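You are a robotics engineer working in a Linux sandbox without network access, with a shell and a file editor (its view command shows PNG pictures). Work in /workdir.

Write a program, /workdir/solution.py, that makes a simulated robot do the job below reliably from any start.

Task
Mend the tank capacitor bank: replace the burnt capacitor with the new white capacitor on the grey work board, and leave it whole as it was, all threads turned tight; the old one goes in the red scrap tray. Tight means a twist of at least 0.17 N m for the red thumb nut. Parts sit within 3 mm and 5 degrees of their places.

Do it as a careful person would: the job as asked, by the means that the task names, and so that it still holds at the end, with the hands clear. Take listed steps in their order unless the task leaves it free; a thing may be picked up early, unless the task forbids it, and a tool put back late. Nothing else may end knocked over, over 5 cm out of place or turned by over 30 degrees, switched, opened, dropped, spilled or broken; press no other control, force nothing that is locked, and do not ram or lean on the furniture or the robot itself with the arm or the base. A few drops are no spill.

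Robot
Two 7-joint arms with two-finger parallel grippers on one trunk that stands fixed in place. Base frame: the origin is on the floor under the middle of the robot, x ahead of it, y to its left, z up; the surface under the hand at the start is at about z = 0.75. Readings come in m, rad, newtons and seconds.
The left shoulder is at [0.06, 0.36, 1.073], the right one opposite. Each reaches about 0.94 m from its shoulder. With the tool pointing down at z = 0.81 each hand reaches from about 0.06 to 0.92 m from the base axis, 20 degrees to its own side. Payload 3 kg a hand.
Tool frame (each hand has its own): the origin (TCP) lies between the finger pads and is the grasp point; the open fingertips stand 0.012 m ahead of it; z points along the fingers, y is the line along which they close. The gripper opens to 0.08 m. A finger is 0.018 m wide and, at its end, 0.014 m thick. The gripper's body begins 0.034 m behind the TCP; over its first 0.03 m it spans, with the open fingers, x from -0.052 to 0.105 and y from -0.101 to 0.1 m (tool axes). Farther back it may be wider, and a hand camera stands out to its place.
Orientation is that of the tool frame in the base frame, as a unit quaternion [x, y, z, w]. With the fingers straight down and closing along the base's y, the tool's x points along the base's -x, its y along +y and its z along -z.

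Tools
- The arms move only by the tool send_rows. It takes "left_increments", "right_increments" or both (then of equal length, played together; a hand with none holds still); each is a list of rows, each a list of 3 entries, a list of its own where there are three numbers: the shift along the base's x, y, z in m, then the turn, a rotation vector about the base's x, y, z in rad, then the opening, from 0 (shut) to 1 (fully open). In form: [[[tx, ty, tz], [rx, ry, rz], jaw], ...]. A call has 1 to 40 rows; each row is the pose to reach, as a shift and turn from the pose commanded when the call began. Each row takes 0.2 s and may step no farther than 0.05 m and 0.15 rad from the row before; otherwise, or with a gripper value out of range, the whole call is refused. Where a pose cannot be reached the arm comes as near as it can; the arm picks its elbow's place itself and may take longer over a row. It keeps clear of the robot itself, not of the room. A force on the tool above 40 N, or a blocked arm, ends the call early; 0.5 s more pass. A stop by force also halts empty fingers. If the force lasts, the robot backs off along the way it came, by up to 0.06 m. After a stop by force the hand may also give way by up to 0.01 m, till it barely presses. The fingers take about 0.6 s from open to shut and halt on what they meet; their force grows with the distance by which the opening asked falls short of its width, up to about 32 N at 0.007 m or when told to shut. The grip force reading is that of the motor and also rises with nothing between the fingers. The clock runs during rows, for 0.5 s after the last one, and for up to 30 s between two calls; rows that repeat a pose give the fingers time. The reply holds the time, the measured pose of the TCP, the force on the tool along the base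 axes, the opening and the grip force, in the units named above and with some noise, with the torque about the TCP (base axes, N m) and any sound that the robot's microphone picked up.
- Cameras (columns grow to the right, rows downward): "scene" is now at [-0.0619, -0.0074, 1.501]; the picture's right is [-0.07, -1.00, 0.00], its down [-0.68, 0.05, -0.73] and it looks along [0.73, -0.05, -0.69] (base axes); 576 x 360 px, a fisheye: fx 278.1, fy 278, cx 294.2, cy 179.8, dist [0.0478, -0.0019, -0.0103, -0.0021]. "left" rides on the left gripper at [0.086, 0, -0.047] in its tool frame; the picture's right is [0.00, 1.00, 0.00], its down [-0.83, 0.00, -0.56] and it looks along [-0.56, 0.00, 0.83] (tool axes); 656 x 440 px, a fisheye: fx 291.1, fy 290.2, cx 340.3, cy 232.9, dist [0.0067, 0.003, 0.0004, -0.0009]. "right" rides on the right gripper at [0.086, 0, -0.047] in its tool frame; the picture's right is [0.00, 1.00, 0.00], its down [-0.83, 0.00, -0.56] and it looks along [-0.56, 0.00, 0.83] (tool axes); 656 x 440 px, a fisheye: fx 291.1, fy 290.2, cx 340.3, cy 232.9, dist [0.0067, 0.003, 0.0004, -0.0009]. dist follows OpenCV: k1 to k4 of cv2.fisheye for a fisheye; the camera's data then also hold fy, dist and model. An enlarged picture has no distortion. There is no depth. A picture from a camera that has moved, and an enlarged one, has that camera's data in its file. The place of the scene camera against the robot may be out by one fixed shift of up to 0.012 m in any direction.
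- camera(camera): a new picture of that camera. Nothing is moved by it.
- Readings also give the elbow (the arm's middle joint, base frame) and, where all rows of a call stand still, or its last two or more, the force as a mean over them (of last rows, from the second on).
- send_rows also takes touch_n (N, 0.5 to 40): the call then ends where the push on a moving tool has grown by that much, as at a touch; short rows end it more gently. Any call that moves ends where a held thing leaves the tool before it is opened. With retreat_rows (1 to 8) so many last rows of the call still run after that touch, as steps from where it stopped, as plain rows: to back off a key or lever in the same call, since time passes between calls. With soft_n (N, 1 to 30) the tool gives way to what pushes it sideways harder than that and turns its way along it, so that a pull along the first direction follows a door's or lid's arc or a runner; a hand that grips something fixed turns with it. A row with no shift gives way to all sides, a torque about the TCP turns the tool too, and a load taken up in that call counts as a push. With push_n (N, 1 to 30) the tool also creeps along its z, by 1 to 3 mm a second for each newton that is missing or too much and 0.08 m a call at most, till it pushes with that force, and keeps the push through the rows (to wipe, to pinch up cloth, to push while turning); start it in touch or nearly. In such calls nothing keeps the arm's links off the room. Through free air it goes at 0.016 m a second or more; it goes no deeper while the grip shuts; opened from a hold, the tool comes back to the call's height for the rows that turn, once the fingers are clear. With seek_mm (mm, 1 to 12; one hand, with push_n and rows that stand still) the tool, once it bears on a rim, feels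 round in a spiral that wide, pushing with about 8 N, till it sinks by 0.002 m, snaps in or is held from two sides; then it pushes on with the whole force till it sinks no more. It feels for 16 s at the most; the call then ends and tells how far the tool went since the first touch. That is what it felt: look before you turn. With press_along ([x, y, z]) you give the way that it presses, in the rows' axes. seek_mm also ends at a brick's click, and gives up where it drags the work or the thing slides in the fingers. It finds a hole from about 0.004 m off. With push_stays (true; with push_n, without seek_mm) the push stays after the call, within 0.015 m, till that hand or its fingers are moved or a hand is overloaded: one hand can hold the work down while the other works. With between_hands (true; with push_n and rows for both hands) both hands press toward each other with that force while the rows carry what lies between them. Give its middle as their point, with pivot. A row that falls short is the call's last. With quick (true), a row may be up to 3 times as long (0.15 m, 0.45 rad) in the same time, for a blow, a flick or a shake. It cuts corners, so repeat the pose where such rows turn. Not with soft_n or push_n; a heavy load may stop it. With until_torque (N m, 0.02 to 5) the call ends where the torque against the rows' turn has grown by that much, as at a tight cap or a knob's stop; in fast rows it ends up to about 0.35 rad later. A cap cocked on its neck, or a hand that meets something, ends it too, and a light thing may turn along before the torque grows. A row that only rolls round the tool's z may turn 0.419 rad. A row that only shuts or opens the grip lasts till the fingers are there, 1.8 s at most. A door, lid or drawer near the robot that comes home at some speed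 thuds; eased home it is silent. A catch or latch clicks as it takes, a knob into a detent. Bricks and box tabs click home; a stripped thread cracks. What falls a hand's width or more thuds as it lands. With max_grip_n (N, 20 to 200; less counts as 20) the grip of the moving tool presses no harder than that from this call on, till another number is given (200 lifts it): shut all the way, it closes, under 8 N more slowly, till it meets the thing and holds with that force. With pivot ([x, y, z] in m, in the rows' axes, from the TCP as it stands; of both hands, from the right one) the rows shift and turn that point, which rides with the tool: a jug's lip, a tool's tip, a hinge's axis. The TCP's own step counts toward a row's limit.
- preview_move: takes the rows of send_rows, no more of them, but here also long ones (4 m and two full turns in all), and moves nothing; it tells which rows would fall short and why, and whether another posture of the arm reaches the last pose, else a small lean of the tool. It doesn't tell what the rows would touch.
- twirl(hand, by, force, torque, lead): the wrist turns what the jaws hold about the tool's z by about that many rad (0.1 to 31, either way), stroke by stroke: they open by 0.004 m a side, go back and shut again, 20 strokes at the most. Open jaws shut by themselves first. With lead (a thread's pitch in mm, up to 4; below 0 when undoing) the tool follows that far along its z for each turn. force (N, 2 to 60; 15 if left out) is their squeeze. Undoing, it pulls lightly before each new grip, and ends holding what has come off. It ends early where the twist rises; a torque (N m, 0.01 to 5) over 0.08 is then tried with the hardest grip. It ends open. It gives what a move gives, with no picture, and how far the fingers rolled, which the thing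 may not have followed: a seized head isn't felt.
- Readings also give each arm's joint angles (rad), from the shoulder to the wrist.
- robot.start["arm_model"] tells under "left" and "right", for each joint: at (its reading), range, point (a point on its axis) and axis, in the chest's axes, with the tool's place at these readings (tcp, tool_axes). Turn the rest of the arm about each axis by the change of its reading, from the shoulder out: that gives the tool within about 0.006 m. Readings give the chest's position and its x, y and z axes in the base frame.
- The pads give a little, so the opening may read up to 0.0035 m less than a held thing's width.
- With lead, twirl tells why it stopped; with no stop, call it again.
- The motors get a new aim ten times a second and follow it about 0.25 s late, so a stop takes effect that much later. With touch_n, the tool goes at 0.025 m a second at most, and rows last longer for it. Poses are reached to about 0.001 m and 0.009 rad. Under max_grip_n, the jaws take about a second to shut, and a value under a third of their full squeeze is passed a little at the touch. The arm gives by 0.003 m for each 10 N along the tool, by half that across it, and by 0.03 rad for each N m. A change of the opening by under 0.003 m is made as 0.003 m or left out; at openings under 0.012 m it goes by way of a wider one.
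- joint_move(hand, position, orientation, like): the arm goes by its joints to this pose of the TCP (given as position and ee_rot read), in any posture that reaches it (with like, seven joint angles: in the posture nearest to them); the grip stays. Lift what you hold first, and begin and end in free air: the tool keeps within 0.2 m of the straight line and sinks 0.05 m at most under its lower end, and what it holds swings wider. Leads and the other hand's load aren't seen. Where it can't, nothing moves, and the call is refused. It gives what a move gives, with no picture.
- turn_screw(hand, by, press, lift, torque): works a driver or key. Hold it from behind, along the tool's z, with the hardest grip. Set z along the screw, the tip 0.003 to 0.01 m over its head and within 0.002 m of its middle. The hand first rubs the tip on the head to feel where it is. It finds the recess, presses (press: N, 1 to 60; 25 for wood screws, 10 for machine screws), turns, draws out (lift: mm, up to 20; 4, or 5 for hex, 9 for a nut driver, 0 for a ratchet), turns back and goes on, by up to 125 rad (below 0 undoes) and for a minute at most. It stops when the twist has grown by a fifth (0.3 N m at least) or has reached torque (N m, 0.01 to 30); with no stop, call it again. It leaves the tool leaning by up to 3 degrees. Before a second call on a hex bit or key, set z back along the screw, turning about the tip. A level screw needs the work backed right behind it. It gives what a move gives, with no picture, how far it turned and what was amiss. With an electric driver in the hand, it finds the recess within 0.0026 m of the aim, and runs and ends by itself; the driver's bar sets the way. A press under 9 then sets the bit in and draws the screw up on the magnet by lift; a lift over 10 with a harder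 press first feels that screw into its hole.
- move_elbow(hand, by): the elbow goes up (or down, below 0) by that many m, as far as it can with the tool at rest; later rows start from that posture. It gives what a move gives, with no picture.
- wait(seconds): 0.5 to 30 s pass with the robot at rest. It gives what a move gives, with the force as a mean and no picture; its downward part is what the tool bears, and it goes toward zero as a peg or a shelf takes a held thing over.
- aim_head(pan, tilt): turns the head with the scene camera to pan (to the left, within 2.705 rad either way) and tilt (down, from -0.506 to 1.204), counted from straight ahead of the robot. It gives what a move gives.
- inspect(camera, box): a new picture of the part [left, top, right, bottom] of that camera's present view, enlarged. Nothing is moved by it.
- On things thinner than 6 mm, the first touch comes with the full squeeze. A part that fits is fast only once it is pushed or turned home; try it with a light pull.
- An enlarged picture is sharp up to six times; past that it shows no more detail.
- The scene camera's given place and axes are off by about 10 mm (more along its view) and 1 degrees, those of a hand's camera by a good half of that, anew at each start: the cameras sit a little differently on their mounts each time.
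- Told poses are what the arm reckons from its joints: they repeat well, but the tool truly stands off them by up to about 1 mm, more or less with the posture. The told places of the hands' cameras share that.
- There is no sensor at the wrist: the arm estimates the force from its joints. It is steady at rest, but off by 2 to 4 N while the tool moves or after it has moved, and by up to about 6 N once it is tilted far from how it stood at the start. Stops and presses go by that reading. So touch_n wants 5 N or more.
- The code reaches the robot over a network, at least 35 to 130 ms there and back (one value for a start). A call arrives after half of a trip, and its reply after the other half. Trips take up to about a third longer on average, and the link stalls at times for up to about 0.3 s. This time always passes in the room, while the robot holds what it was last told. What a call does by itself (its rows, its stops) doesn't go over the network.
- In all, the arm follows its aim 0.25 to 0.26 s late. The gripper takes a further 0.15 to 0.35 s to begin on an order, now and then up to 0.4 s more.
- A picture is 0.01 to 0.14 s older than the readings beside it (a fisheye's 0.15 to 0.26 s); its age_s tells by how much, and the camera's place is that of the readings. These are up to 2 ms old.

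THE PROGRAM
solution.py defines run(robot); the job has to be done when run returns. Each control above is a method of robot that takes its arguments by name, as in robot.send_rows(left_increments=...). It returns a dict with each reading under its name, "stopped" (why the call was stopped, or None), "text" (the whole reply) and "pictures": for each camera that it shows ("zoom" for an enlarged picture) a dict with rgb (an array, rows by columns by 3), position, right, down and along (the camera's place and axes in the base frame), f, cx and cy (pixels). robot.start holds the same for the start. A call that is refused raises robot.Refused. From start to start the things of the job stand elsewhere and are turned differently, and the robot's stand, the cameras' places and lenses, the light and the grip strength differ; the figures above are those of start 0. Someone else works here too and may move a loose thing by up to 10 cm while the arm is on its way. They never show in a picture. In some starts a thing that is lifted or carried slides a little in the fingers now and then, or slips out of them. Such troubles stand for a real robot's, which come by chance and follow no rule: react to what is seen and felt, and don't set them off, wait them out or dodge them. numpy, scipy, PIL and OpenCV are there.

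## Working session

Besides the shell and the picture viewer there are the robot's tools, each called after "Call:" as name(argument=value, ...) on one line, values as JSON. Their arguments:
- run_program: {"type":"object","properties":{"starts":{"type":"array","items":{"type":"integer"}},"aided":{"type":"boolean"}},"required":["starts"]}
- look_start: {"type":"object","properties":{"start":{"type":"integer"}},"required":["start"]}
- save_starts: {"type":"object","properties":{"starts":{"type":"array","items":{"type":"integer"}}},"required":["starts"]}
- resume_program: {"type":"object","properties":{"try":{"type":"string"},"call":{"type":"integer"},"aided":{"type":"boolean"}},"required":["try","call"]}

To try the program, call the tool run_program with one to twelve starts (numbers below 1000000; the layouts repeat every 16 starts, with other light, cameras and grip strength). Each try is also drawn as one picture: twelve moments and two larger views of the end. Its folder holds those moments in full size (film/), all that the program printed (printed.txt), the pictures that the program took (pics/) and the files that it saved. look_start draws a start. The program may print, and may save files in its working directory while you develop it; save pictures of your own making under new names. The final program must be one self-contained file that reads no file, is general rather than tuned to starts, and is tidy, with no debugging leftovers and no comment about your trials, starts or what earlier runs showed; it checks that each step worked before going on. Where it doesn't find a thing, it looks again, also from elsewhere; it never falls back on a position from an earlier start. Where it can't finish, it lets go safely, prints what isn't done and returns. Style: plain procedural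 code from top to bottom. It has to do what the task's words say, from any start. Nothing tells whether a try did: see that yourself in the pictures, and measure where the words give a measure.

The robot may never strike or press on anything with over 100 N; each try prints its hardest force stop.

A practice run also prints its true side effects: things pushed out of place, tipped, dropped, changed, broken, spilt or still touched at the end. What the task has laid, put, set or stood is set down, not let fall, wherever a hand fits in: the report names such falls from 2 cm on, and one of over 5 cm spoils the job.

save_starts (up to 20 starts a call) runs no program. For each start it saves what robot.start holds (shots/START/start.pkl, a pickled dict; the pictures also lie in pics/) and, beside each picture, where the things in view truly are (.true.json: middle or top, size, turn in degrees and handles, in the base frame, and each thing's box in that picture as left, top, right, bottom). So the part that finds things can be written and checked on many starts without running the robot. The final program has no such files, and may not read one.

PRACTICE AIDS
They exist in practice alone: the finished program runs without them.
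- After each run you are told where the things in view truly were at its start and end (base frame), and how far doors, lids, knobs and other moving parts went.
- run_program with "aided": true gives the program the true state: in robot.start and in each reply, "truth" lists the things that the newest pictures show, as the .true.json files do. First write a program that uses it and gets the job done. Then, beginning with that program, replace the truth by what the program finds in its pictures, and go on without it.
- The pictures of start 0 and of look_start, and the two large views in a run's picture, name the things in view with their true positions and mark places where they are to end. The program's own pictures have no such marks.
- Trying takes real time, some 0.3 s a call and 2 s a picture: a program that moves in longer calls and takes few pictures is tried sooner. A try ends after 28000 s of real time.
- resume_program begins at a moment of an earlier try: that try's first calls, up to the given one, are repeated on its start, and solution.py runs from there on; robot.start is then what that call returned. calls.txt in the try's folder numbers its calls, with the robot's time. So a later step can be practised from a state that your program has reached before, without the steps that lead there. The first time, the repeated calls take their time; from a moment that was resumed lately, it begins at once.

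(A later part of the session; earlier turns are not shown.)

Call:
run_program(starts=[0,1,4,5,6,7,9,10,11,13,14,15], aided=true)

```text
start 0: the program ran to its end; ended at 931 s after 473 calls; force stops 0; side effects: none; picture: runs/021_start0/film.png
truly, at the start (base frame, m): white capacitor middle [0.802, 0.095, 0.796], turned -135.0 degrees; white capacitor middle [0.776, 0.069, 0.796], turned -135.0 degrees; white capacitor middle [0.697, 0.091, 0.782], turned -169.0 degrees; white capacitor middle [0.725, 0.018, 0.796], turned -135.0 degrees; copper bus bar middle [0.764, 0.057, 0.824], turned -135.0 degrees; blue spacer sleeve middle [0.823, 0.116, 0.828], turned -135.0 degrees; blue spacer sleeve middle [0.704, -0.003, 0.828], turned -135.0 degrees; yellow guard middle [0.764, 0.057, 0.846], turned -135.0 degrees; red thumb nut middle [0.823, 0.116, 0.847], turned -135.0 degrees; red thumb nut middle [0.704, -0.003, 0.847], turned -135.0 degrees; burnt capacitor middle [0.751, 0.044, 0.796], turned -135.0 degrees; red scrap tray top [0.641, -0.112, 0.76], turned -99.0 degrees; red scrap tray middle [0.641, -0.112, 0.77], turned -99.0 degrees; tank bank leaflet middle [0.827, -0.184, 0.883], turned -135.0 degrees
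truly, at the end (base frame, m): white capacitor middle [0.8, 0.096, 0.796], turned -135.0 degrees; white capacitor middle [0.775, 0.071, 0.796], turned -135.0 degrees; white capacitor middle [0.75, 0.045, 0.796], turned -10.0 degrees; white capacitor middle [0.725, 0.02, 0.796], turned -135.0 degrees; copper bus bar middle [0.763, 0.057, 0.824], turned -134.0 degrees; blue spacer sleeve middle [0.822, 0.118, 0.828], turned 165.0 degrees; blue spacer sleeve middle [0.704, -0.002, 0.828], turned -165.0 degrees; yellow guard middle [0.762, 0.058, 0.846], turned -135.0 degrees; red thumb nut middle [0.821, 0.118, 0.847], turned -178.0 degrees; red thumb nut middle [0.704, -0.001, 0.847], turned 107.0 degrees; burnt capacitor middle [0.639, -0.112, 0.786], turned -75.0 degrees; red scrap tray top [0.641, -0.112, 0.76], turned -99.0 degrees; capacitor bank base middle [0.763, 0.058, 0.806], turned -134.0 degrees; grey work board middle [0.764, 0.056, 0.758], turned -135.0 degrees; red scrap tray middle [0.641, -0.112, 0.77], turned -99.0 degrees; tank bank leaflet middle [0.827, -0.184, 0.883], turned -135.0 degrees
truly, parts that move: bench supply voltage knob turns from 0 (shut) to 270 (open) degrees: 0 at the start, 0 to 0 on the way, 0 at the end
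DROP nut 2 t 178.2
Looking for the nut 2 again: it slipped out of the fingers.
DROP guard t 265.0
Looking for the guard again: it slipped out of the fingers.
DROP new capacitor t 391.2
Looking for the new capacitor again: it slipped out of the fingers.
DROP new capacitor t 423.1
Looking for the new capacitor again: it slipped out of the fingers.
The bank is mended.
t 930.9 cpu 66

start 1: the program ran to its end; ended at 818 s after 415 calls; force stops 0; side effects: none; picture: runs/021_start1/film.png
truly, at the start (base frame, m): white capacitor middle [0.802, 0.095, 0.796], turned -135.0 degrees; white capacitor middle [0.776, 0.069, 0.796], turned -135.0 degrees; white capacitor middle [0.83, 0.013, 0.782], turned -85.0 degrees; white capacitor middle [0.725, 0.018, 0.796], turned -135.0 degrees; copper bus bar middle [0.764, 0.057, 0.824], turned -135.0 degrees; blue spacer sleeve middle [0.823, 0.116, 0.828], turned -135.0 degrees; blue spacer sleeve middle [0.704, -0.003, 0.828], turned -135.0 degrees; yellow guard middle [0.764, 0.057, 0.846], turned -135.0 degrees; red thumb nut middle [0.823, 0.116, 0.847], turned -135.0 degrees; red thumb nut middle [0.704, -0.003, 0.847], turned -135.0 degrees; burnt capacitor middle [0.751, 0.044, 0.796], turned -135.0 degrees; red scrap tray top [0.559, -0.099, 0.76], turned -135.0 degrees; red scrap tray middle [0.559, -0.099, 0.77], turned -135.0 degrees; tank bank leaflet middle [0.83, -0.187, 0.883], turned -136.0 degrees; capacitor bank base middle [0.764, 0.057, 0.806], turned -135.0 degrees; grey work board middle [0.764, 0.057, 0.758], turned -135.0 degrees
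truly, at the end (base frame, m): white capacitor middle [0.803, 0.097, 0.796], turned -135.0 degrees; white capacitor middle [0.777, 0.072, 0.796], turned -135.0 degrees; white capacitor middle [0.752, 0.046, 0.796], turned -144.0 degrees; white capacitor middle [0.727, 0.02, 0.796], turned -134.0 degrees; copper bus bar middle [0.765, 0.058, 0.824], turned -135.0 degrees; blue spacer sleeve middle [0.824, 0.117, 0.828], turned -176.0 degrees; blue spacer sleeve middle [0.705, -0.001, 0.828], turned 176.0 degrees; yellow guard middle [0.765, 0.059, 0.846], turned -135.0 degrees; red thumb nut middle [0.823, 0.118, 0.847], turned 38.0 degrees; red thumb nut middle [0.705, -0.001, 0.847], turned 116.0 degrees; burnt capacitor middle [0.551, -0.113, 0.773], turned -134.0 degrees; red scrap tray top [0.559, -0.099, 0.76], turned -135.0 degrees; capacitor bank base middle [0.764, 0.058, 0.806], turned -135.0 degrees; grey work board middle [0.764, 0.057, 0.758], turned -135.0 degrees; tank bank leaflet middle [0.83, -0.187, 0.883], turned -136.0 degrees; red scrap tray middle [0.559, -0.099, 0.77], turned -135.0 degrees
truly, parts that move: bench supply voltage knob turns from 0 (shut) to 270 (open) degrees: 0 at the start, 0 to 0 on the way, 0 at the end
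Looking for the nut 2 again: it slipped out of the fingers.
DROP sleeve 1 t 238.8
Looking for the sleeve 1 again: it slipped out of the fingers.
DROP burnt capacitor t 316.3
Looking for the burnt capacitor again: it slipped out of the fingers.
The bank is mended.
t 817.6 cpu 45

start 4: the program ran to its end; ended at 590 s after 347 calls; force stops 0; side effects: none; picture: runs/021_start4/film.png
truly, at the start (base frame, m): white capacitor middle [0.802, 0.095, 0.796], turned -135.0 degrees; white capacitor middle [0.776, 0.069, 0.796], turned -135.0 degrees; white capacitor middle [0.75, 0.164, 0.782], turned -9.0 degrees; white capacitor middle [0.725, 0.019, 0.796], turned -135.0 degrees; copper bus bar middle [0.764, 0.057, 0.824], turned -135.0 degrees; blue spacer sleeve middle [0.823, 0.116, 0.828], turned -135.0 degrees; blue spacer sleeve middle [0.704, -0.003, 0.828], turned -135.0 degrees; yellow guard middle [0.764, 0.057, 0.846], turned -135.0 degrees; red thumb nut middle [0.823, 0.116, 0.847], turned -135.0 degrees; red thumb nut middle [0.704, -0.003, 0.847], turned -135.0 degrees; burnt capacitor middle [0.751, 0.044, 0.796], turned -135.0 degrees; red scrap tray top [0.61, -0.146, 0.76], turned 115.0 degrees; red scrap tray middle [0.61, -0.146, 0.77], turned 115.0 degrees; tank bank leaflet middle [0.827, -0.183, 0.883], turned -135.0 degrees; capacitor bank base middle [0.764, 0.057, 0.806], turned -135.0 degrees; gate transformer board middle [0.838, -0.444, 0.764], turned 40.0 degrees
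truly, at the end (base frame, m): white capacitor middle [0.803, 0.096, 0.796], turned -135.0 degrees; white capacitor middle [0.777, 0.07, 0.796], turned -135.0 degrees; white capacitor middle [0.624, -0.005, 0.769], turned 49.0 degrees; white capacitor middle [0.726, 0.02, 0.796], turned -135.0 degrees; copper bus bar middle [0.555, 0.018, 0.758], turned -135.0 degrees; blue spacer sleeve middle [0.702, 0.165, 0.759], turned -118.0 degrees; blue spacer sleeve middle [0.636, 0.083, 0.759], turned -139.0 degrees; yellow guard middle [0.641, 0.183, 0.759], turned -144.0 degrees; red thumb nut middle [0.798, 0.205, 0.762], turned 24.0 degrees; red thumb nut middle [0.64, 0.046, 0.762], turned 175.0 degrees; burnt capacitor middle [0.609, -0.146, 0.773], turned -150.0 degrees; red scrap tray top [0.611, -0.146, 0.76], turned 115.0 degrees; red scrap tray middle [0.611, -0.146, 0.77], turned 115.0 degrees; capacitor bank base middle [0.764, 0.058, 0.806], turned -135.0 degrees; grey work board middle [0.764, 0.057, 0.758], turned -135.0 degrees; tank bank leaflet middle [0.827, -0.183, 0.883], turned -135.0 degrees
truly, parts that move: bench supply voltage knob turns from 0 (shut) to 270 (open) degrees: 0 at the start, 0 to 0 on the way, 0 at the end
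DROP nut 1 t 100.1
Looking for the nut 1 again: it slipped out of the fingers.
DROP burnt capacitor t 311.6
Looking for the burnt capacitor again: it slipped out of the fingers.
DROP new capacitor t 382.2
Looking for the new capacitor again: it slipped out of the fingers.
DROP new capacitor t 415.6
Looking for the new capacitor again: it slipped out of the fingers.
Stopped: there is no place to put the new capacitor down. Not done: fitting the new capacitor, putting the bank together, tightening the nuts.
t 590.0 cpu 56

start 5: the program ran to its end; ended at 342 s after 177 calls; force stops 0; side effects: none; picture: runs/021_start5/film.png
truly, at the start (base frame, m): white capacitor middle [0.802, 0.095, 0.796], turned -135.0 degrees; white capacitor middle [0.776, 0.069, 0.796], turned -135.0 degrees; white capacitor middle [0.642, -0.158, 0.782], turned -144.0 degrees; white capacitor middle [0.725, 0.019, 0.796], turned -135.0 degrees; copper bus bar middle [0.764, 0.057, 0.824], turned -135.0 degrees; blue spacer sleeve middle [0.704, -0.003, 0.828], turned -135.0 degrees; yellow guard middle [0.764, 0.057, 0.846], turned -135.0 degrees; red thumb nut middle [0.823, 0.116, 0.847], turned -135.0 degrees; red thumb nut middle [0.704, -0.003, 0.847], turned -135.0 degrees; burnt capacitor middle [0.751, 0.044, 0.796], turned -135.0 degrees; red scrap tray top [0.595, -0.047, 0.76], turned -110.0 degrees; red scrap tray middle [0.595, -0.047, 0.77], turned -110.0 degrees; tank bank leaflet middle [0.82, -0.196, 0.883], turned -136.0 degrees; capacitor bank base middle [0.764, 0.057, 0.806], turned -135.0 degrees; grey work board middle [0.764, 0.057, 0.758], turned -135.0 degrees
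truly, at the end (base frame, m): white capacitor middle [0.802, 0.095, 0.796], turned -135.0 degrees; white capacitor middle [0.777, 0.07, 0.796], turned -135.0 degrees; white capacitor middle [0.642, -0.158, 0.782], turned -144.0 degrees; white capacitor middle [0.726, 0.019, 0.796], turned -135.0 degrees; copper bus bar middle [0.679, 0.141, 0.758], turned -135.0 degrees; blue spacer sleeve middle [0.73, 0.136, 0.765], turned -136.0 degrees; blue spacer sleeve middle [0.684, 0.09, 0.765], turned -136.0 degrees; yellow guard middle [0.653, 0.168, 0.759], turned -135.0 degrees; red thumb nut middle [0.777, 0.18, 0.762], turned 99.0 degrees; red thumb nut middle [0.639, 0.046, 0.762], turned 159.0 degrees; burnt capacitor middle [0.79, 0.041, 0.786], turned -85.0 degrees; red scrap tray top [0.595, -0.047, 0.76], turned -110.0 degrees; capacitor bank base middle [0.764, 0.057, 0.806], turned -135.0 degrees; grey work board middle [0.764, 0.056, 0.758], turned -135.0 degrees; tank bank leaflet middle [0.82, -0.196, 0.883], turned -136.0 degrees; red scrap tray middle [0.595, -0.047, 0.77], turned -110.0 degrees
DROP nut 1 t 98.2
Looking for the nut 1 again: it slipped out of the fingers.
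DROP burnt capacitor t 314.6
Looking for the burnt capacitor again: it slipped out of the fingers.
Stopped: the fingers cannot get round the burnt capacitor. Not done: putting the burnt capacitor in the tray, fitting the new capacitor, putting the bank together, tightening the nuts.
t 341.6 cpu 21

start 6: the program ran to its end; ended at 446 s after 203 calls; force stops 0; side effects: none; picture: runs/021_start6/film.png
truly, at the start (base frame, m): white capacitor middle [0.802, 0.095, 0.796], turned -135.0 degrees; white capacitor middle [0.776, 0.069, 0.796], turned -135.0 degrees; white capacitor middle [0.6, -0.025, 0.782], turned -9.0 degrees; white capacitor middle [0.725, 0.018, 0.796], turned -135.0 degrees; copper bus bar middle [0.764, 0.057, 0.824], turned -135.0 degrees; blue spacer sleeve middle [0.823, 0.116, 0.828], turned -135.0 degrees; blue spacer sleeve middle [0.704, -0.003, 0.828], turned -135.0 degrees; yellow guard middle [0.764, 0.057, 0.846], turned -135.0 degrees; red thumb nut middle [0.823, 0.116, 0.847], turned -135.0 degrees; red thumb nut middle [0.704, -0.003, 0.847], turned -135.0 degrees; burnt capacitor middle [0.751, 0.044, 0.796], turned -135.0 degrees; red scrap tray top [0.559, -0.099, 0.76], turned -135.0 degrees; red scrap tray middle [0.559, -0.099, 0.77], turned -135.0 degrees; tank bank leaflet middle [0.841, -0.166, 0.883], turned -135.0 degrees; capacitor bank base middle [0.764, 0.057, 0.806], turned -135.0 degrees
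truly, at the end (base frame, m): white capacitor middle [0.802, 0.094, 0.796], turned -135.0 degrees; white capacitor middle [0.777, 0.069, 0.796], turned -135.0 degrees; white capacitor middle [0.601, -0.025, 0.782], turned -9.0 degrees; white capacitor middle [0.726, 0.018, 0.796], turned -135.0 degrees; copper bus bar middle [0.678, 0.141, 0.758], turned -135.0 degrees; blue spacer sleeve middle [0.753, 0.122, 0.764], turned -67.0 degrees; blue spacer sleeve middle [0.683, 0.09, 0.765], turned -129.0 degrees; yellow guard middle [0.652, 0.168, 0.759], turned -135.0 degrees; red thumb nut middle [0.777, 0.18, 0.762], turned 96.0 degrees; red thumb nut middle [0.627, 0.034, 0.762], turned 96.0 degrees; burnt capacitor middle [0.557, -0.102, 0.773], turned 46.0 degrees; red scrap tray top [0.559, -0.099, 0.76], turned -135.0 degrees; red scrap tray middle [0.559, -0.099, 0.77], turned -135.0 degrees; tank bank leaflet middle [0.841, -0.166, 0.883], turned -135.0 degrees; capacitor bank base middle [0.764, 0.056, 0.806], turned -135.0 degrees; grey work board middle [0.764, 0.056, 0.758], turned -135.0 degrees
truly, parts that move: bench supply voltage knob turns from 0 (shut) to 270 (open) degrees: 0 at the start, 0 to 0 on the way, 0 at the end
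DROP sleeve 1 t 221.7
Looking for the sleeve 1 again: it slipped out of the fingers.
DROP burnt capacitor t 302.7
Looking for the burnt capacitor again: it slipped out of the fingers.
Stopped: the fingers cannot get round the burnt capacitor. Not done: putting the burnt capacitor in the tray, fitting the new capacitor, putting the bank together, tightening the nuts.
t 445.8 cpu 67

start 7: the program ran to its end; ended at 805 s after 383 calls; force stops 0; side effects: none; picture: runs/021_start7/film.png
truly, at the start (base frame, m): white capacitor middle [0.802, 0.095, 0.796], turned -135.0 degrees; white capacitor middle [0.776, 0.069, 0.796], turned -135.0 degrees; white capacitor middle [0.641, -0.027, 0.782], turned 0.0 degrees; white capacitor middle [0.725, 0.019, 0.796], turned -135.0 degrees; copper bus bar middle [0.764, 0.057, 0.824], turned -135.0 degrees; blue spacer sleeve middle [0.823, 0.116, 0.828], turned -135.0 degrees; blue spacer sleeve middle [0.704, -0.003, 0.828], turned -135.0 degrees; yellow guard middle [0.764, 0.057, 0.846], turned -135.0 degrees; red thumb nut middle [0.823, 0.116, 0.847], turned -135.0 degrees; red thumb nut middle [0.704, -0.003, 0.847], turned -135.0 degrees; burnt capacitor middle [0.751, 0.044, 0.796], turned -135.0 degrees; red scrap tray top [0.559, -0.099, 0.76], turned -135.0 degrees; red scrap tray middle [0.559, -0.099, 0.77], turned -135.0 degrees; tank bank leaflet middle [0.816, -0.204, 0.883], turned -135.0 degrees; capacitor bank base middle [0.764, 0.057, 0.806], turned -135.0 degrees; grey work board middle [0.764, 0.057, 0.758], turned -135.0 degrees
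truly, at the end (base frame, m): white capacitor middle [0.802, 0.096, 0.796], turned -134.0 degrees; white capacitor middle [0.777, 0.071, 0.796], turned -134.0 degrees; white capacitor middle [0.752, 0.045, 0.796], turned -73.0 degrees; white capacitor middle [0.727, 0.019, 0.796], turned -134.0 degrees; copper bus bar middle [0.765, 0.059, 0.824], turned -134.0 degrees; blue spacer sleeve middle [0.823, 0.117, 0.828], turned 180.0 degrees; blue spacer sleeve middle [0.706, -0.002, 0.828], turned -123.0 degrees; yellow guard middle [0.765, 0.058, 0.846], turned -135.0 degrees; red thumb nut middle [0.823, 0.118, 0.847], turned 59.0 degrees; red thumb nut middle [0.706, -0.002, 0.847], turned 27.0 degrees; burnt capacitor middle [0.56, -0.099, 0.786], turned -75.0 degrees; red scrap tray top [0.559, -0.099, 0.76], turned -135.0 degrees; capacitor bank base middle [0.764, 0.058, 0.806], turned -134.0 degrees; grey work board middle [0.764, 0.057, 0.758], turned -135.0 degrees; tank bank leaflet middle [0.816, -0.204, 0.883], turned -135.0 degrees; red scrap tray middle [0.559, -0.099, 0.77], turned -135.0 degrees
DROP sleeve 1 t 351.6
Looking for the sleeve 1 again: it slipped out of the fingers.
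DROP sleeve 1 t 377.2
Looking for the sleeve 1 again: it slipped out of the fingers.
The bank is mended.
t 804.6 cpu 21

start 9: the program ran to its end; ended at 133 s after 58 calls; force stops 0; side effects: bank nut2 on the floor; picture: runs/021_start9/film.png
truly, at the start (base frame, m): white capacitor middle [0.802, 0.095, 0.796], turned -135.0 degrees; white capacitor middle [0.776, 0.069, 0.796], turned -135.0 degrees; white capacitor middle [0.643, -0.027, 0.782], turned 134.0 degrees; white capacitor middle [0.725, 0.018, 0.796], turned -135.0 degrees; copper bus bar middle [0.764, 0.057, 0.824], turned -135.0 degrees; blue spacer sleeve middle [0.823, 0.116, 0.828], turned -135.0 degrees; blue spacer sleeve middle [0.704, -0.003, 0.828], turned -135.0 degrees; yellow guard middle [0.764, 0.057, 0.846], turned -135.0 degrees; red thumb nut middle [0.823, 0.116, 0.847], turned -135.0 degrees; red thumb nut middle [0.704, -0.003, 0.847], turned -135.0 degrees; burnt capacitor middle [0.751, 0.044, 0.796], turned -135.0 degrees; red scrap tray top [0.559, -0.099, 0.76], turned -135.0 degrees; red scrap tray middle [0.559, -0.099, 0.77], turned -135.0 degrees; tank bank leaflet middle [0.827, -0.184, 0.883], turned -135.0 degrees
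truly, at the end (base frame, m): white capacitor middle [0.802, 0.094, 0.796], turned -135.0 degrees; white capacitor middle [0.777, 0.069, 0.796], turned -135.0 degrees; white capacitor middle [0.644, -0.027, 0.782], turned 134.0 degrees; white capacitor middle [0.726, 0.018, 0.796], turned -135.0 degrees; copper bus bar middle [0.764, 0.056, 0.825], turned -135.0 degrees; blue spacer sleeve middle [0.704, -0.003, 0.828], turned -136.0 degrees; yellow guard middle [0.764, 0.056, 0.847], turned -135.0 degrees; red thumb nut middle [0.823, 0.115, 0.847], turned -135.0 degrees; burnt capacitor middle [0.751, 0.044, 0.796], turned -135.0 degrees; red scrap tray top [0.559, -0.099, 0.76], turned -135.0 degrees; capacitor bank base middle [0.764, 0.056, 0.806], turned -135.0 degrees; grey work board middle [0.764, 0.057, 0.758], turned -135.0 degrees; supply lead plug middle [0.98, 0.031, 0.753], turned -135.0 degrees; tank bank leaflet middle [0.827, -0.184, 0.883], turned -135.0 degrees; black supply lead middle [1.103, -0.01, 0.752]; red supply lead middle [1.103, -0.02, 0.752]
truly, parts that move: bench supply current limit knob turns from 0 (shut) to 270 (open) degrees: 135 at the start, 135 to 135 on the way, 135 at the end
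DROP nut 1 t 93.9
Looking for the nut 1 again: it slipped out of the fingers.
Stopped: the nut 1 cannot be found. Not done: taking the bank apart, putting the burnt capacitor in the tray, fitting the new capacitor, putting the bank together, tightening the nuts.
t 132.5 cpu 7

start 10: the program ran to its end; ended at 935 s after 435 calls; force stops 0; side effects: none; picture: runs/021_start10/film.png
truly, at the start (base frame, m): white capacitor middle [0.802, 0.095, 0.796], turned -135.0 degrees; white capacitor middle [0.776, 0.069, 0.796], turned -135.0 degrees; white capacitor middle [0.752, 0.147, 0.782], turned 106.0 degrees; white capacitor middle [0.725, 0.019, 0.796], turned -135.0 degrees; copper bus bar middle [0.764, 0.057, 0.824], turned -135.0 degrees; blue spacer sleeve middle [0.823, 0.116, 0.828], turned -135.0 degrees; blue spacer sleeve middle [0.704, -0.003, 0.828], turned -135.0 degrees; yellow guard middle [0.764, 0.057, 0.846], turned -135.0 degrees; red thumb nut middle [0.823, 0.116, 0.847], turned -135.0 degrees; red thumb nut middle [0.704, -0.003, 0.847], turned -135.0 degrees; burnt capacitor middle [0.751, 0.044, 0.796], turned -135.0 degrees; red scrap tray top [0.559, -0.099, 0.76], turned -135.0 degrees; red scrap tray middle [0.559, -0.099, 0.77], turned -135.0 degrees; tank bank leaflet middle [0.821, -0.193, 0.883], turned -136.0 degrees; capacitor bank base middle [0.764, 0.057, 0.806], turned -135.0 degrees; gate transformer board middle [0.838, -0.444, 0.764], turned 40.0 degrees
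truly, at the end (base frame, m): white capacitor middle [0.803, 0.094, 0.796], turned -135.0 degrees; white capacitor middle [0.778, 0.068, 0.796], turned -135.0 degrees; white capacitor middle [0.753, 0.043, 0.796], turned -112.0 degrees; white capacitor middle [0.727, 0.017, 0.796], turned -135.0 degrees; copper bus bar middle [0.765, 0.055, 0.824], turned -135.0 degrees; blue spacer sleeve middle [0.824, 0.115, 0.828], turned 180.0 degrees; blue spacer sleeve middle [0.705, -0.004, 0.828], turned -180.0 degrees; yellow guard middle [0.765, 0.055, 0.846], turned -135.0 degrees; red thumb nut middle [0.824, 0.115, 0.847], turned 59.0 degrees; red thumb nut middle [0.706, -0.004, 0.847], turned 23.0 degrees; burnt capacitor middle [0.56, -0.1, 0.786], turned 165.0 degrees; red scrap tray top [0.559, -0.099, 0.76], turned -135.0 degrees; capacitor bank base middle [0.765, 0.056, 0.806], turned -135.0 degrees; grey work board middle [0.764, 0.057, 0.758], turned -135.0 degrees; tank bank leaflet middle [0.821, -0.193, 0.883], turned -136.0 degrees; red scrap tray middle [0.559, -0.099, 0.77], turned -135.0 degrees
DROP guard t 209.7
Looking for the guard again: it slipped out of the fingers.
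DROP new capacitor t 338.4
Looking for the new capacitor again: it slipped out of the fingers.
DROP bus bar t 468.9
Looking for the bus bar again: it slipped out of the fingers.
Looking for the bus bar again: it had to be drawn out to where the fingers get round it.
The bank is mended.
t 934.5 cpu 99

start 11: the program ran to its end; ended at 446 s after 215 calls; force stops 0; side effects: none; picture: runs/021_start11/film.png
truly, at the start (base frame, m): white capacitor middle [0.802, 0.095, 0.796], turned -135.0 degrees; white capacitor middle [0.776, 0.069, 0.796], turned -135.0 degrees; white capacitor middle [0.709, 0.117, 0.782], turned -99.0 degrees; white capacitor middle [0.725, 0.019, 0.796], turned -135.0 degrees; copper bus bar middle [0.764, 0.057, 0.824], turned -135.0 degrees; blue spacer sleeve middle [0.704, -0.003, 0.828], turned -135.0 degrees; yellow guard middle [0.764, 0.057, 0.846], turned -135.0 degrees; red thumb nut middle [0.823, 0.116, 0.847], turned -135.0 degrees; red thumb nut middle [0.704, -0.003, 0.847], turned -135.0 degrees; burnt capacitor middle [0.751, 0.044, 0.796], turned -135.0 degrees; red scrap tray top [0.559, -0.099, 0.76], turned -135.0 degrees; red scrap tray middle [0.559, -0.099, 0.77], turned -135.0 degrees; tank bank leaflet middle [0.817, -0.196, 0.883], turned -137.0 degrees; capacitor bank base middle [0.764, 0.057, 0.806], turned -135.0 degrees; gate transformer board middle [0.838, -0.444, 0.764], turned 40.0 degrees; grey work board middle [0.764, 0.057, 0.758], turned -135.0 degrees
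truly, at the end (base frame, m): white capacitor middle [0.802, 0.094, 0.796], turned -135.0 degrees; white capacitor middle [0.776, 0.069, 0.796], turned -135.0 degrees; white capacitor middle [0.718, 0.096, 0.782], turned -120.0 degrees; white capacitor middle [0.725, 0.018, 0.796], turned -135.0 degrees; copper bus bar middle [0.678, 0.142, 0.758], turned -135.0 degrees; blue spacer sleeve middle [0.795, 0.203, 0.765], turned 150.0 degrees; blue spacer sleeve middle [0.615, 0.023, 0.765], turned -61.0 degrees; yellow guard middle [0.652, 0.168, 0.759], turned -135.0 degrees; red thumb nut middle [0.773, 0.181, 0.762], turned 67.0 degrees; red thumb nut middle [0.638, 0.045, 0.762], turned 155.0 degrees; burnt capacitor middle [0.559, -0.099, 0.786], turned -75.0 degrees; red scrap tray top [0.559, -0.099, 0.76], turned -135.0 degrees; capacitor bank base middle [0.764, 0.056, 0.806], turned -135.0 degrees; grey work board middle [0.764, 0.056, 0.758], turned -135.0 degrees; red scrap tray middle [0.559, -0.099, 0.77], turned -135.0 degrees; tank bank leaflet middle [0.817, -0.196, 0.883], turned -137.0 degrees
truly, parts that move: bench supply current limit knob turns from 0 (shut) to 270 (open) degrees: 135 at the start, 135 to 135 on the way, 135 at the end; bench supply voltage knob turns from 0 (shut) to 270 (open) degrees: 0 at the start, 0 to 0 on the way, 0 at the end
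DROP bus bar t 256.5
Looking for the bus bar again: it slipped out of the fingers.
DROP new capacitor t 331.8
Looking for the new capacitor again: it slipped out of the fingers.
Stopped: the new capacitor cannot be found. Not done: fitting the new capacitor, putting the bank together, tightening the nuts.
t 446.3 cpu 56

start 13: the program ran to its end; ended at 126 s after 52 calls; force stops 0; side effects: none; picture: runs/021_start13/film.png
truly, at the start (base frame, m): white capacitor middle [0.802, 0.095, 0.796], turned -135.0 degrees; white capacitor middle [0.776, 0.069, 0.796], turned -135.0 degrees; white capacitor middle [0.615, 0.004, 0.782], turned -35.0 degrees; white capacitor middle [0.725, 0.018, 0.796], turned -135.0 degrees; copper bus bar middle [0.764, 0.057, 0.824], turned -135.0 degrees; blue spacer sleeve middle [0.823, 0.116, 0.828], turned -135.0 degrees; blue spacer sleeve middle [0.704, -0.003, 0.828], turned -135.0 degrees; yellow guard middle [0.764, 0.057, 0.846], turned -135.0 degrees; red thumb nut middle [0.823, 0.116, 0.847], turned -135.0 degrees; red thumb nut middle [0.704, -0.003, 0.847], turned -135.0 degrees; burnt capacitor middle [0.751, 0.044, 0.796], turned -135.0 degrees; red scrap tray top [0.559, -0.099, 0.76], turned -135.0 degrees; red scrap tray middle [0.559, -0.099, 0.77], turned -135.0 degrees; tank bank leaflet middle [0.827, -0.184, 0.883], turned -135.0 degrees; capacitor bank base middle [0.764, 0.057, 0.806], turned -135.0 degrees; grey work board middle [0.764, 0.057, 0.758], turned -135.0 degrees
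truly, at the end (base frame, m): white capacitor middle [0.802, 0.094, 0.796], turned -135.0 degrees; white capacitor middle [0.776, 0.069, 0.796], turned -135.0 degrees; white capacitor middle [0.615, 0.004, 0.782], turned -35.0 degrees; white capacitor middle [0.725, 0.018, 0.796], turned -135.0 degrees; copper bus bar middle [0.764, 0.056, 0.825], turned -135.0 degrees; blue spacer sleeve middle [0.704, -0.002, 0.828], turned -136.0 degrees; yellow guard middle [0.764, 0.057, 0.847], turned -136.0 degrees; red thumb nut middle [0.823, 0.115, 0.847], turned -135.0 degrees; red thumb nut middle [0.66, 0.031, 0.762], turned 177.0 degrees; burnt capacitor middle [0.751, 0.044, 0.796], turned -135.0 degrees; red scrap tray top [0.559, -0.099, 0.76], turned -135.0 degrees; capacitor bank base middle [0.764, 0.056, 0.806], turned -135.0 degrees; grey work board middle [0.764, 0.057, 0.758], turned -135.0 degrees; red scrap tray middle [0.559, -0.099, 0.77], turned -135.0 degrees; tank bank leaflet middle [0.827, -0.184, 0.883], turned -135.0 degrees
DROP nut 1 t 96.8
Looking for the nut 1 again: it slipped out of the fingers.
Stopped: the fingers cannot get round the nut 1. Not done: taking the bank apart, putting the burnt capacitor in the tray, fitting the new capacitor, putting the bank together, tightening the nuts.
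t 125.5 cpu 15

start 14: the program ran to its end; ended at 393 s after 209 calls; force stops 0; side effects: none; picture: runs/021_start14/film.png
truly, at the start (base frame, m): white capacitor middle [0.802, 0.095, 0.796], turned -135.0 degrees; white capacitor middle [0.776, 0.069, 0.796], turned -135.0 degrees; white capacitor middle [0.744, -0.086, 0.782], turned -149.0 degrees; white capacitor middle [0.725, 0.019, 0.796], turned -135.0 degrees; copper bus bar middle [0.764, 0.057, 0.824], turned -135.0 degrees; blue spacer sleeve middle [0.823, 0.116, 0.828], turned -135.0 degrees; blue spacer sleeve middle [0.704, -0.003, 0.828], turned -135.0 degrees; yellow guard middle [0.764, 0.057, 0.846], turned -135.0 degrees; red thumb nut middle [0.823, 0.116, 0.847], turned -135.0 degrees; red thumb nut middle [0.704, -0.003, 0.847], turned -135.0 degrees; burnt capacitor middle [0.751, 0.044, 0.796], turned -135.0 degrees; red scrap tray top [0.622, -0.136, 0.76], turned -46.0 degrees; tank bank leaflet middle [0.827, -0.183, 0.883], turned -135.0 degrees; red scrap tray middle [0.622, -0.136, 0.77], turned -46.0 degrees; gate transformer board middle [0.838, -0.444, 0.764], turned 40.0 degrees; capacitor bank base middle [0.764, 0.057, 0.806], turned -135.0 degrees
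truly, at the end (base frame, m): white capacitor middle [0.802, 0.094, 0.796], turned -135.0 degrees; white capacitor middle [0.776, 0.068, 0.796], turned -135.0 degrees; white capacitor middle [0.8, -0.061, 0.765], turned 135.0 degrees; white capacitor middle [0.725, 0.018, 0.796], turned -135.0 degrees; copper bus bar middle [0.679, 0.142, 0.758], turned -135.0 degrees; blue spacer sleeve middle [0.729, 0.136, 0.765], turned -136.0 degrees; blue spacer sleeve middle [0.684, 0.091, 0.765], turned -135.0 degrees; yellow guard middle [0.652, 0.168, 0.759], turned -135.0 degrees; red thumb nut middle [0.775, 0.18, 0.762], turned 99.0 degrees; red thumb nut middle [0.638, 0.045, 0.762], turned 131.0 degrees; burnt capacitor middle [0.622, -0.137, 0.786], turned -76.0 degrees; red scrap tray top [0.622, -0.136, 0.76], turned -46.0 degrees; tank bank leaflet middle [0.827, -0.184, 0.883], turned -135.0 degrees; capacitor bank base middle [0.764, 0.056, 0.806], turned -135.0 degrees; red scrap tray middle [0.622, -0.136, 0.77], turned -46.0 degrees; grey work board middle [0.764, 0.056, 0.758], turned -135.0 degrees
Looking for the nut 1 again: it slipped out of the fingers.
DROP new capacitor t 306.4
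Looking for the new capacitor again: it slipped out of the fingers.
Stopped: the new capacitor cannot be found. Not done: fitting the new capacitor, putting the bank together, tightening the nuts.
t 393.1 cpu 29

start 15: the program ran to its end; ended at 665 s after 379 calls; force stops 0; side effects: none; picture: runs/021_start15/film.png
truly, at the start (base frame, m): white capacitor middle [0.802, 0.095, 0.796], turned -135.0 degrees; white capacitor middle [0.776, 0.069, 0.796], turned -135.0 degrees; white capacitor middle [0.689, -0.124, 0.782], turned 26.0 degrees; white capacitor middle [0.725, 0.019, 0.796], turned -135.0 degrees; copper bus bar middle [0.764, 0.057, 0.824], turned -135.0 degrees; blue spacer sleeve middle [0.823, 0.116, 0.828], turned -135.0 degrees; blue spacer sleeve middle [0.704, -0.003, 0.828], turned -135.0 degrees; yellow guard middle [0.764, 0.057, 0.846], turned -135.0 degrees; red thumb nut middle [0.823, 0.116, 0.847], turned -135.0 degrees; red thumb nut middle [0.704, -0.003, 0.847], turned -135.0 degrees; burnt capacitor middle [0.751, 0.044, 0.796], turned -135.0 degrees; red scrap tray top [0.559, -0.099, 0.76], turned -135.0 degrees; tank bank leaflet middle [0.827, -0.183, 0.883], turned -135.0 degrees; red scrap tray middle [0.559, -0.099, 0.77], turned -135.0 degrees; capacitor bank base middle [0.764, 0.057, 0.806], turned -135.0 degrees; grey work board middle [0.764, 0.057, 0.758], turned -135.0 degrees
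truly, at the end (base frame, m): white capacitor middle [0.802, 0.096, 0.796], turned -135.0 degrees; white capacitor middle [0.776, 0.071, 0.796], turned -135.0 degrees; white capacitor middle [0.531, 0.019, 0.777], turned -26.0 degrees; white capacitor middle [0.725, 0.02, 0.796], turned -135.0 degrees; copper bus bar middle [0.678, 0.141, 0.758], turned -135.0 degrees; blue spacer sleeve middle [0.729, 0.136, 0.765], turned -136.0 degrees; blue spacer sleeve middle [0.684, 0.09, 0.765], turned -135.0 degrees; yellow guard middle [0.653, 0.168, 0.759], turned -135.0 degrees; red thumb nut middle [0.774, 0.182, 0.762], turned 100.0 degrees; red thumb nut middle [0.638, 0.046, 0.762], turned 104.0 degrees; burnt capacitor middle [0.563, -0.106, 0.773], turned -135.0 degrees; red scrap tray top [0.559, -0.099, 0.76], turned -135.0 degrees; red scrap tray middle [0.559, -0.099, 0.77], turned -135.0 degrees; capacitor bank base middle [0.764, 0.057, 0.806], turned -135.0 degrees; grey work board middle [0.764, 0.057, 0.758], turned -135.0 degrees; tank bank leaflet middle [0.827, -0.183, 0.883], turned -135.0 degrees
DROP burnt capacitor t 282.3
Looking for the burnt capacitor again: it slipped out of the fingers.
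DROP new capacitor t 358.9
Looking for the new capacitor again: it slipped out of the fingers.
Looking for the new capacitor again: it had to be drawn out to where the fingers get round it.
Looking for the new capacitor again: it had to be drawn out to where the fingers get round it.
Stopped: the new capacitor cannot be found. Not done: fitting the new capacitor, putting the bank together, tightening the nuts.
t 664.5 cpu 82
```

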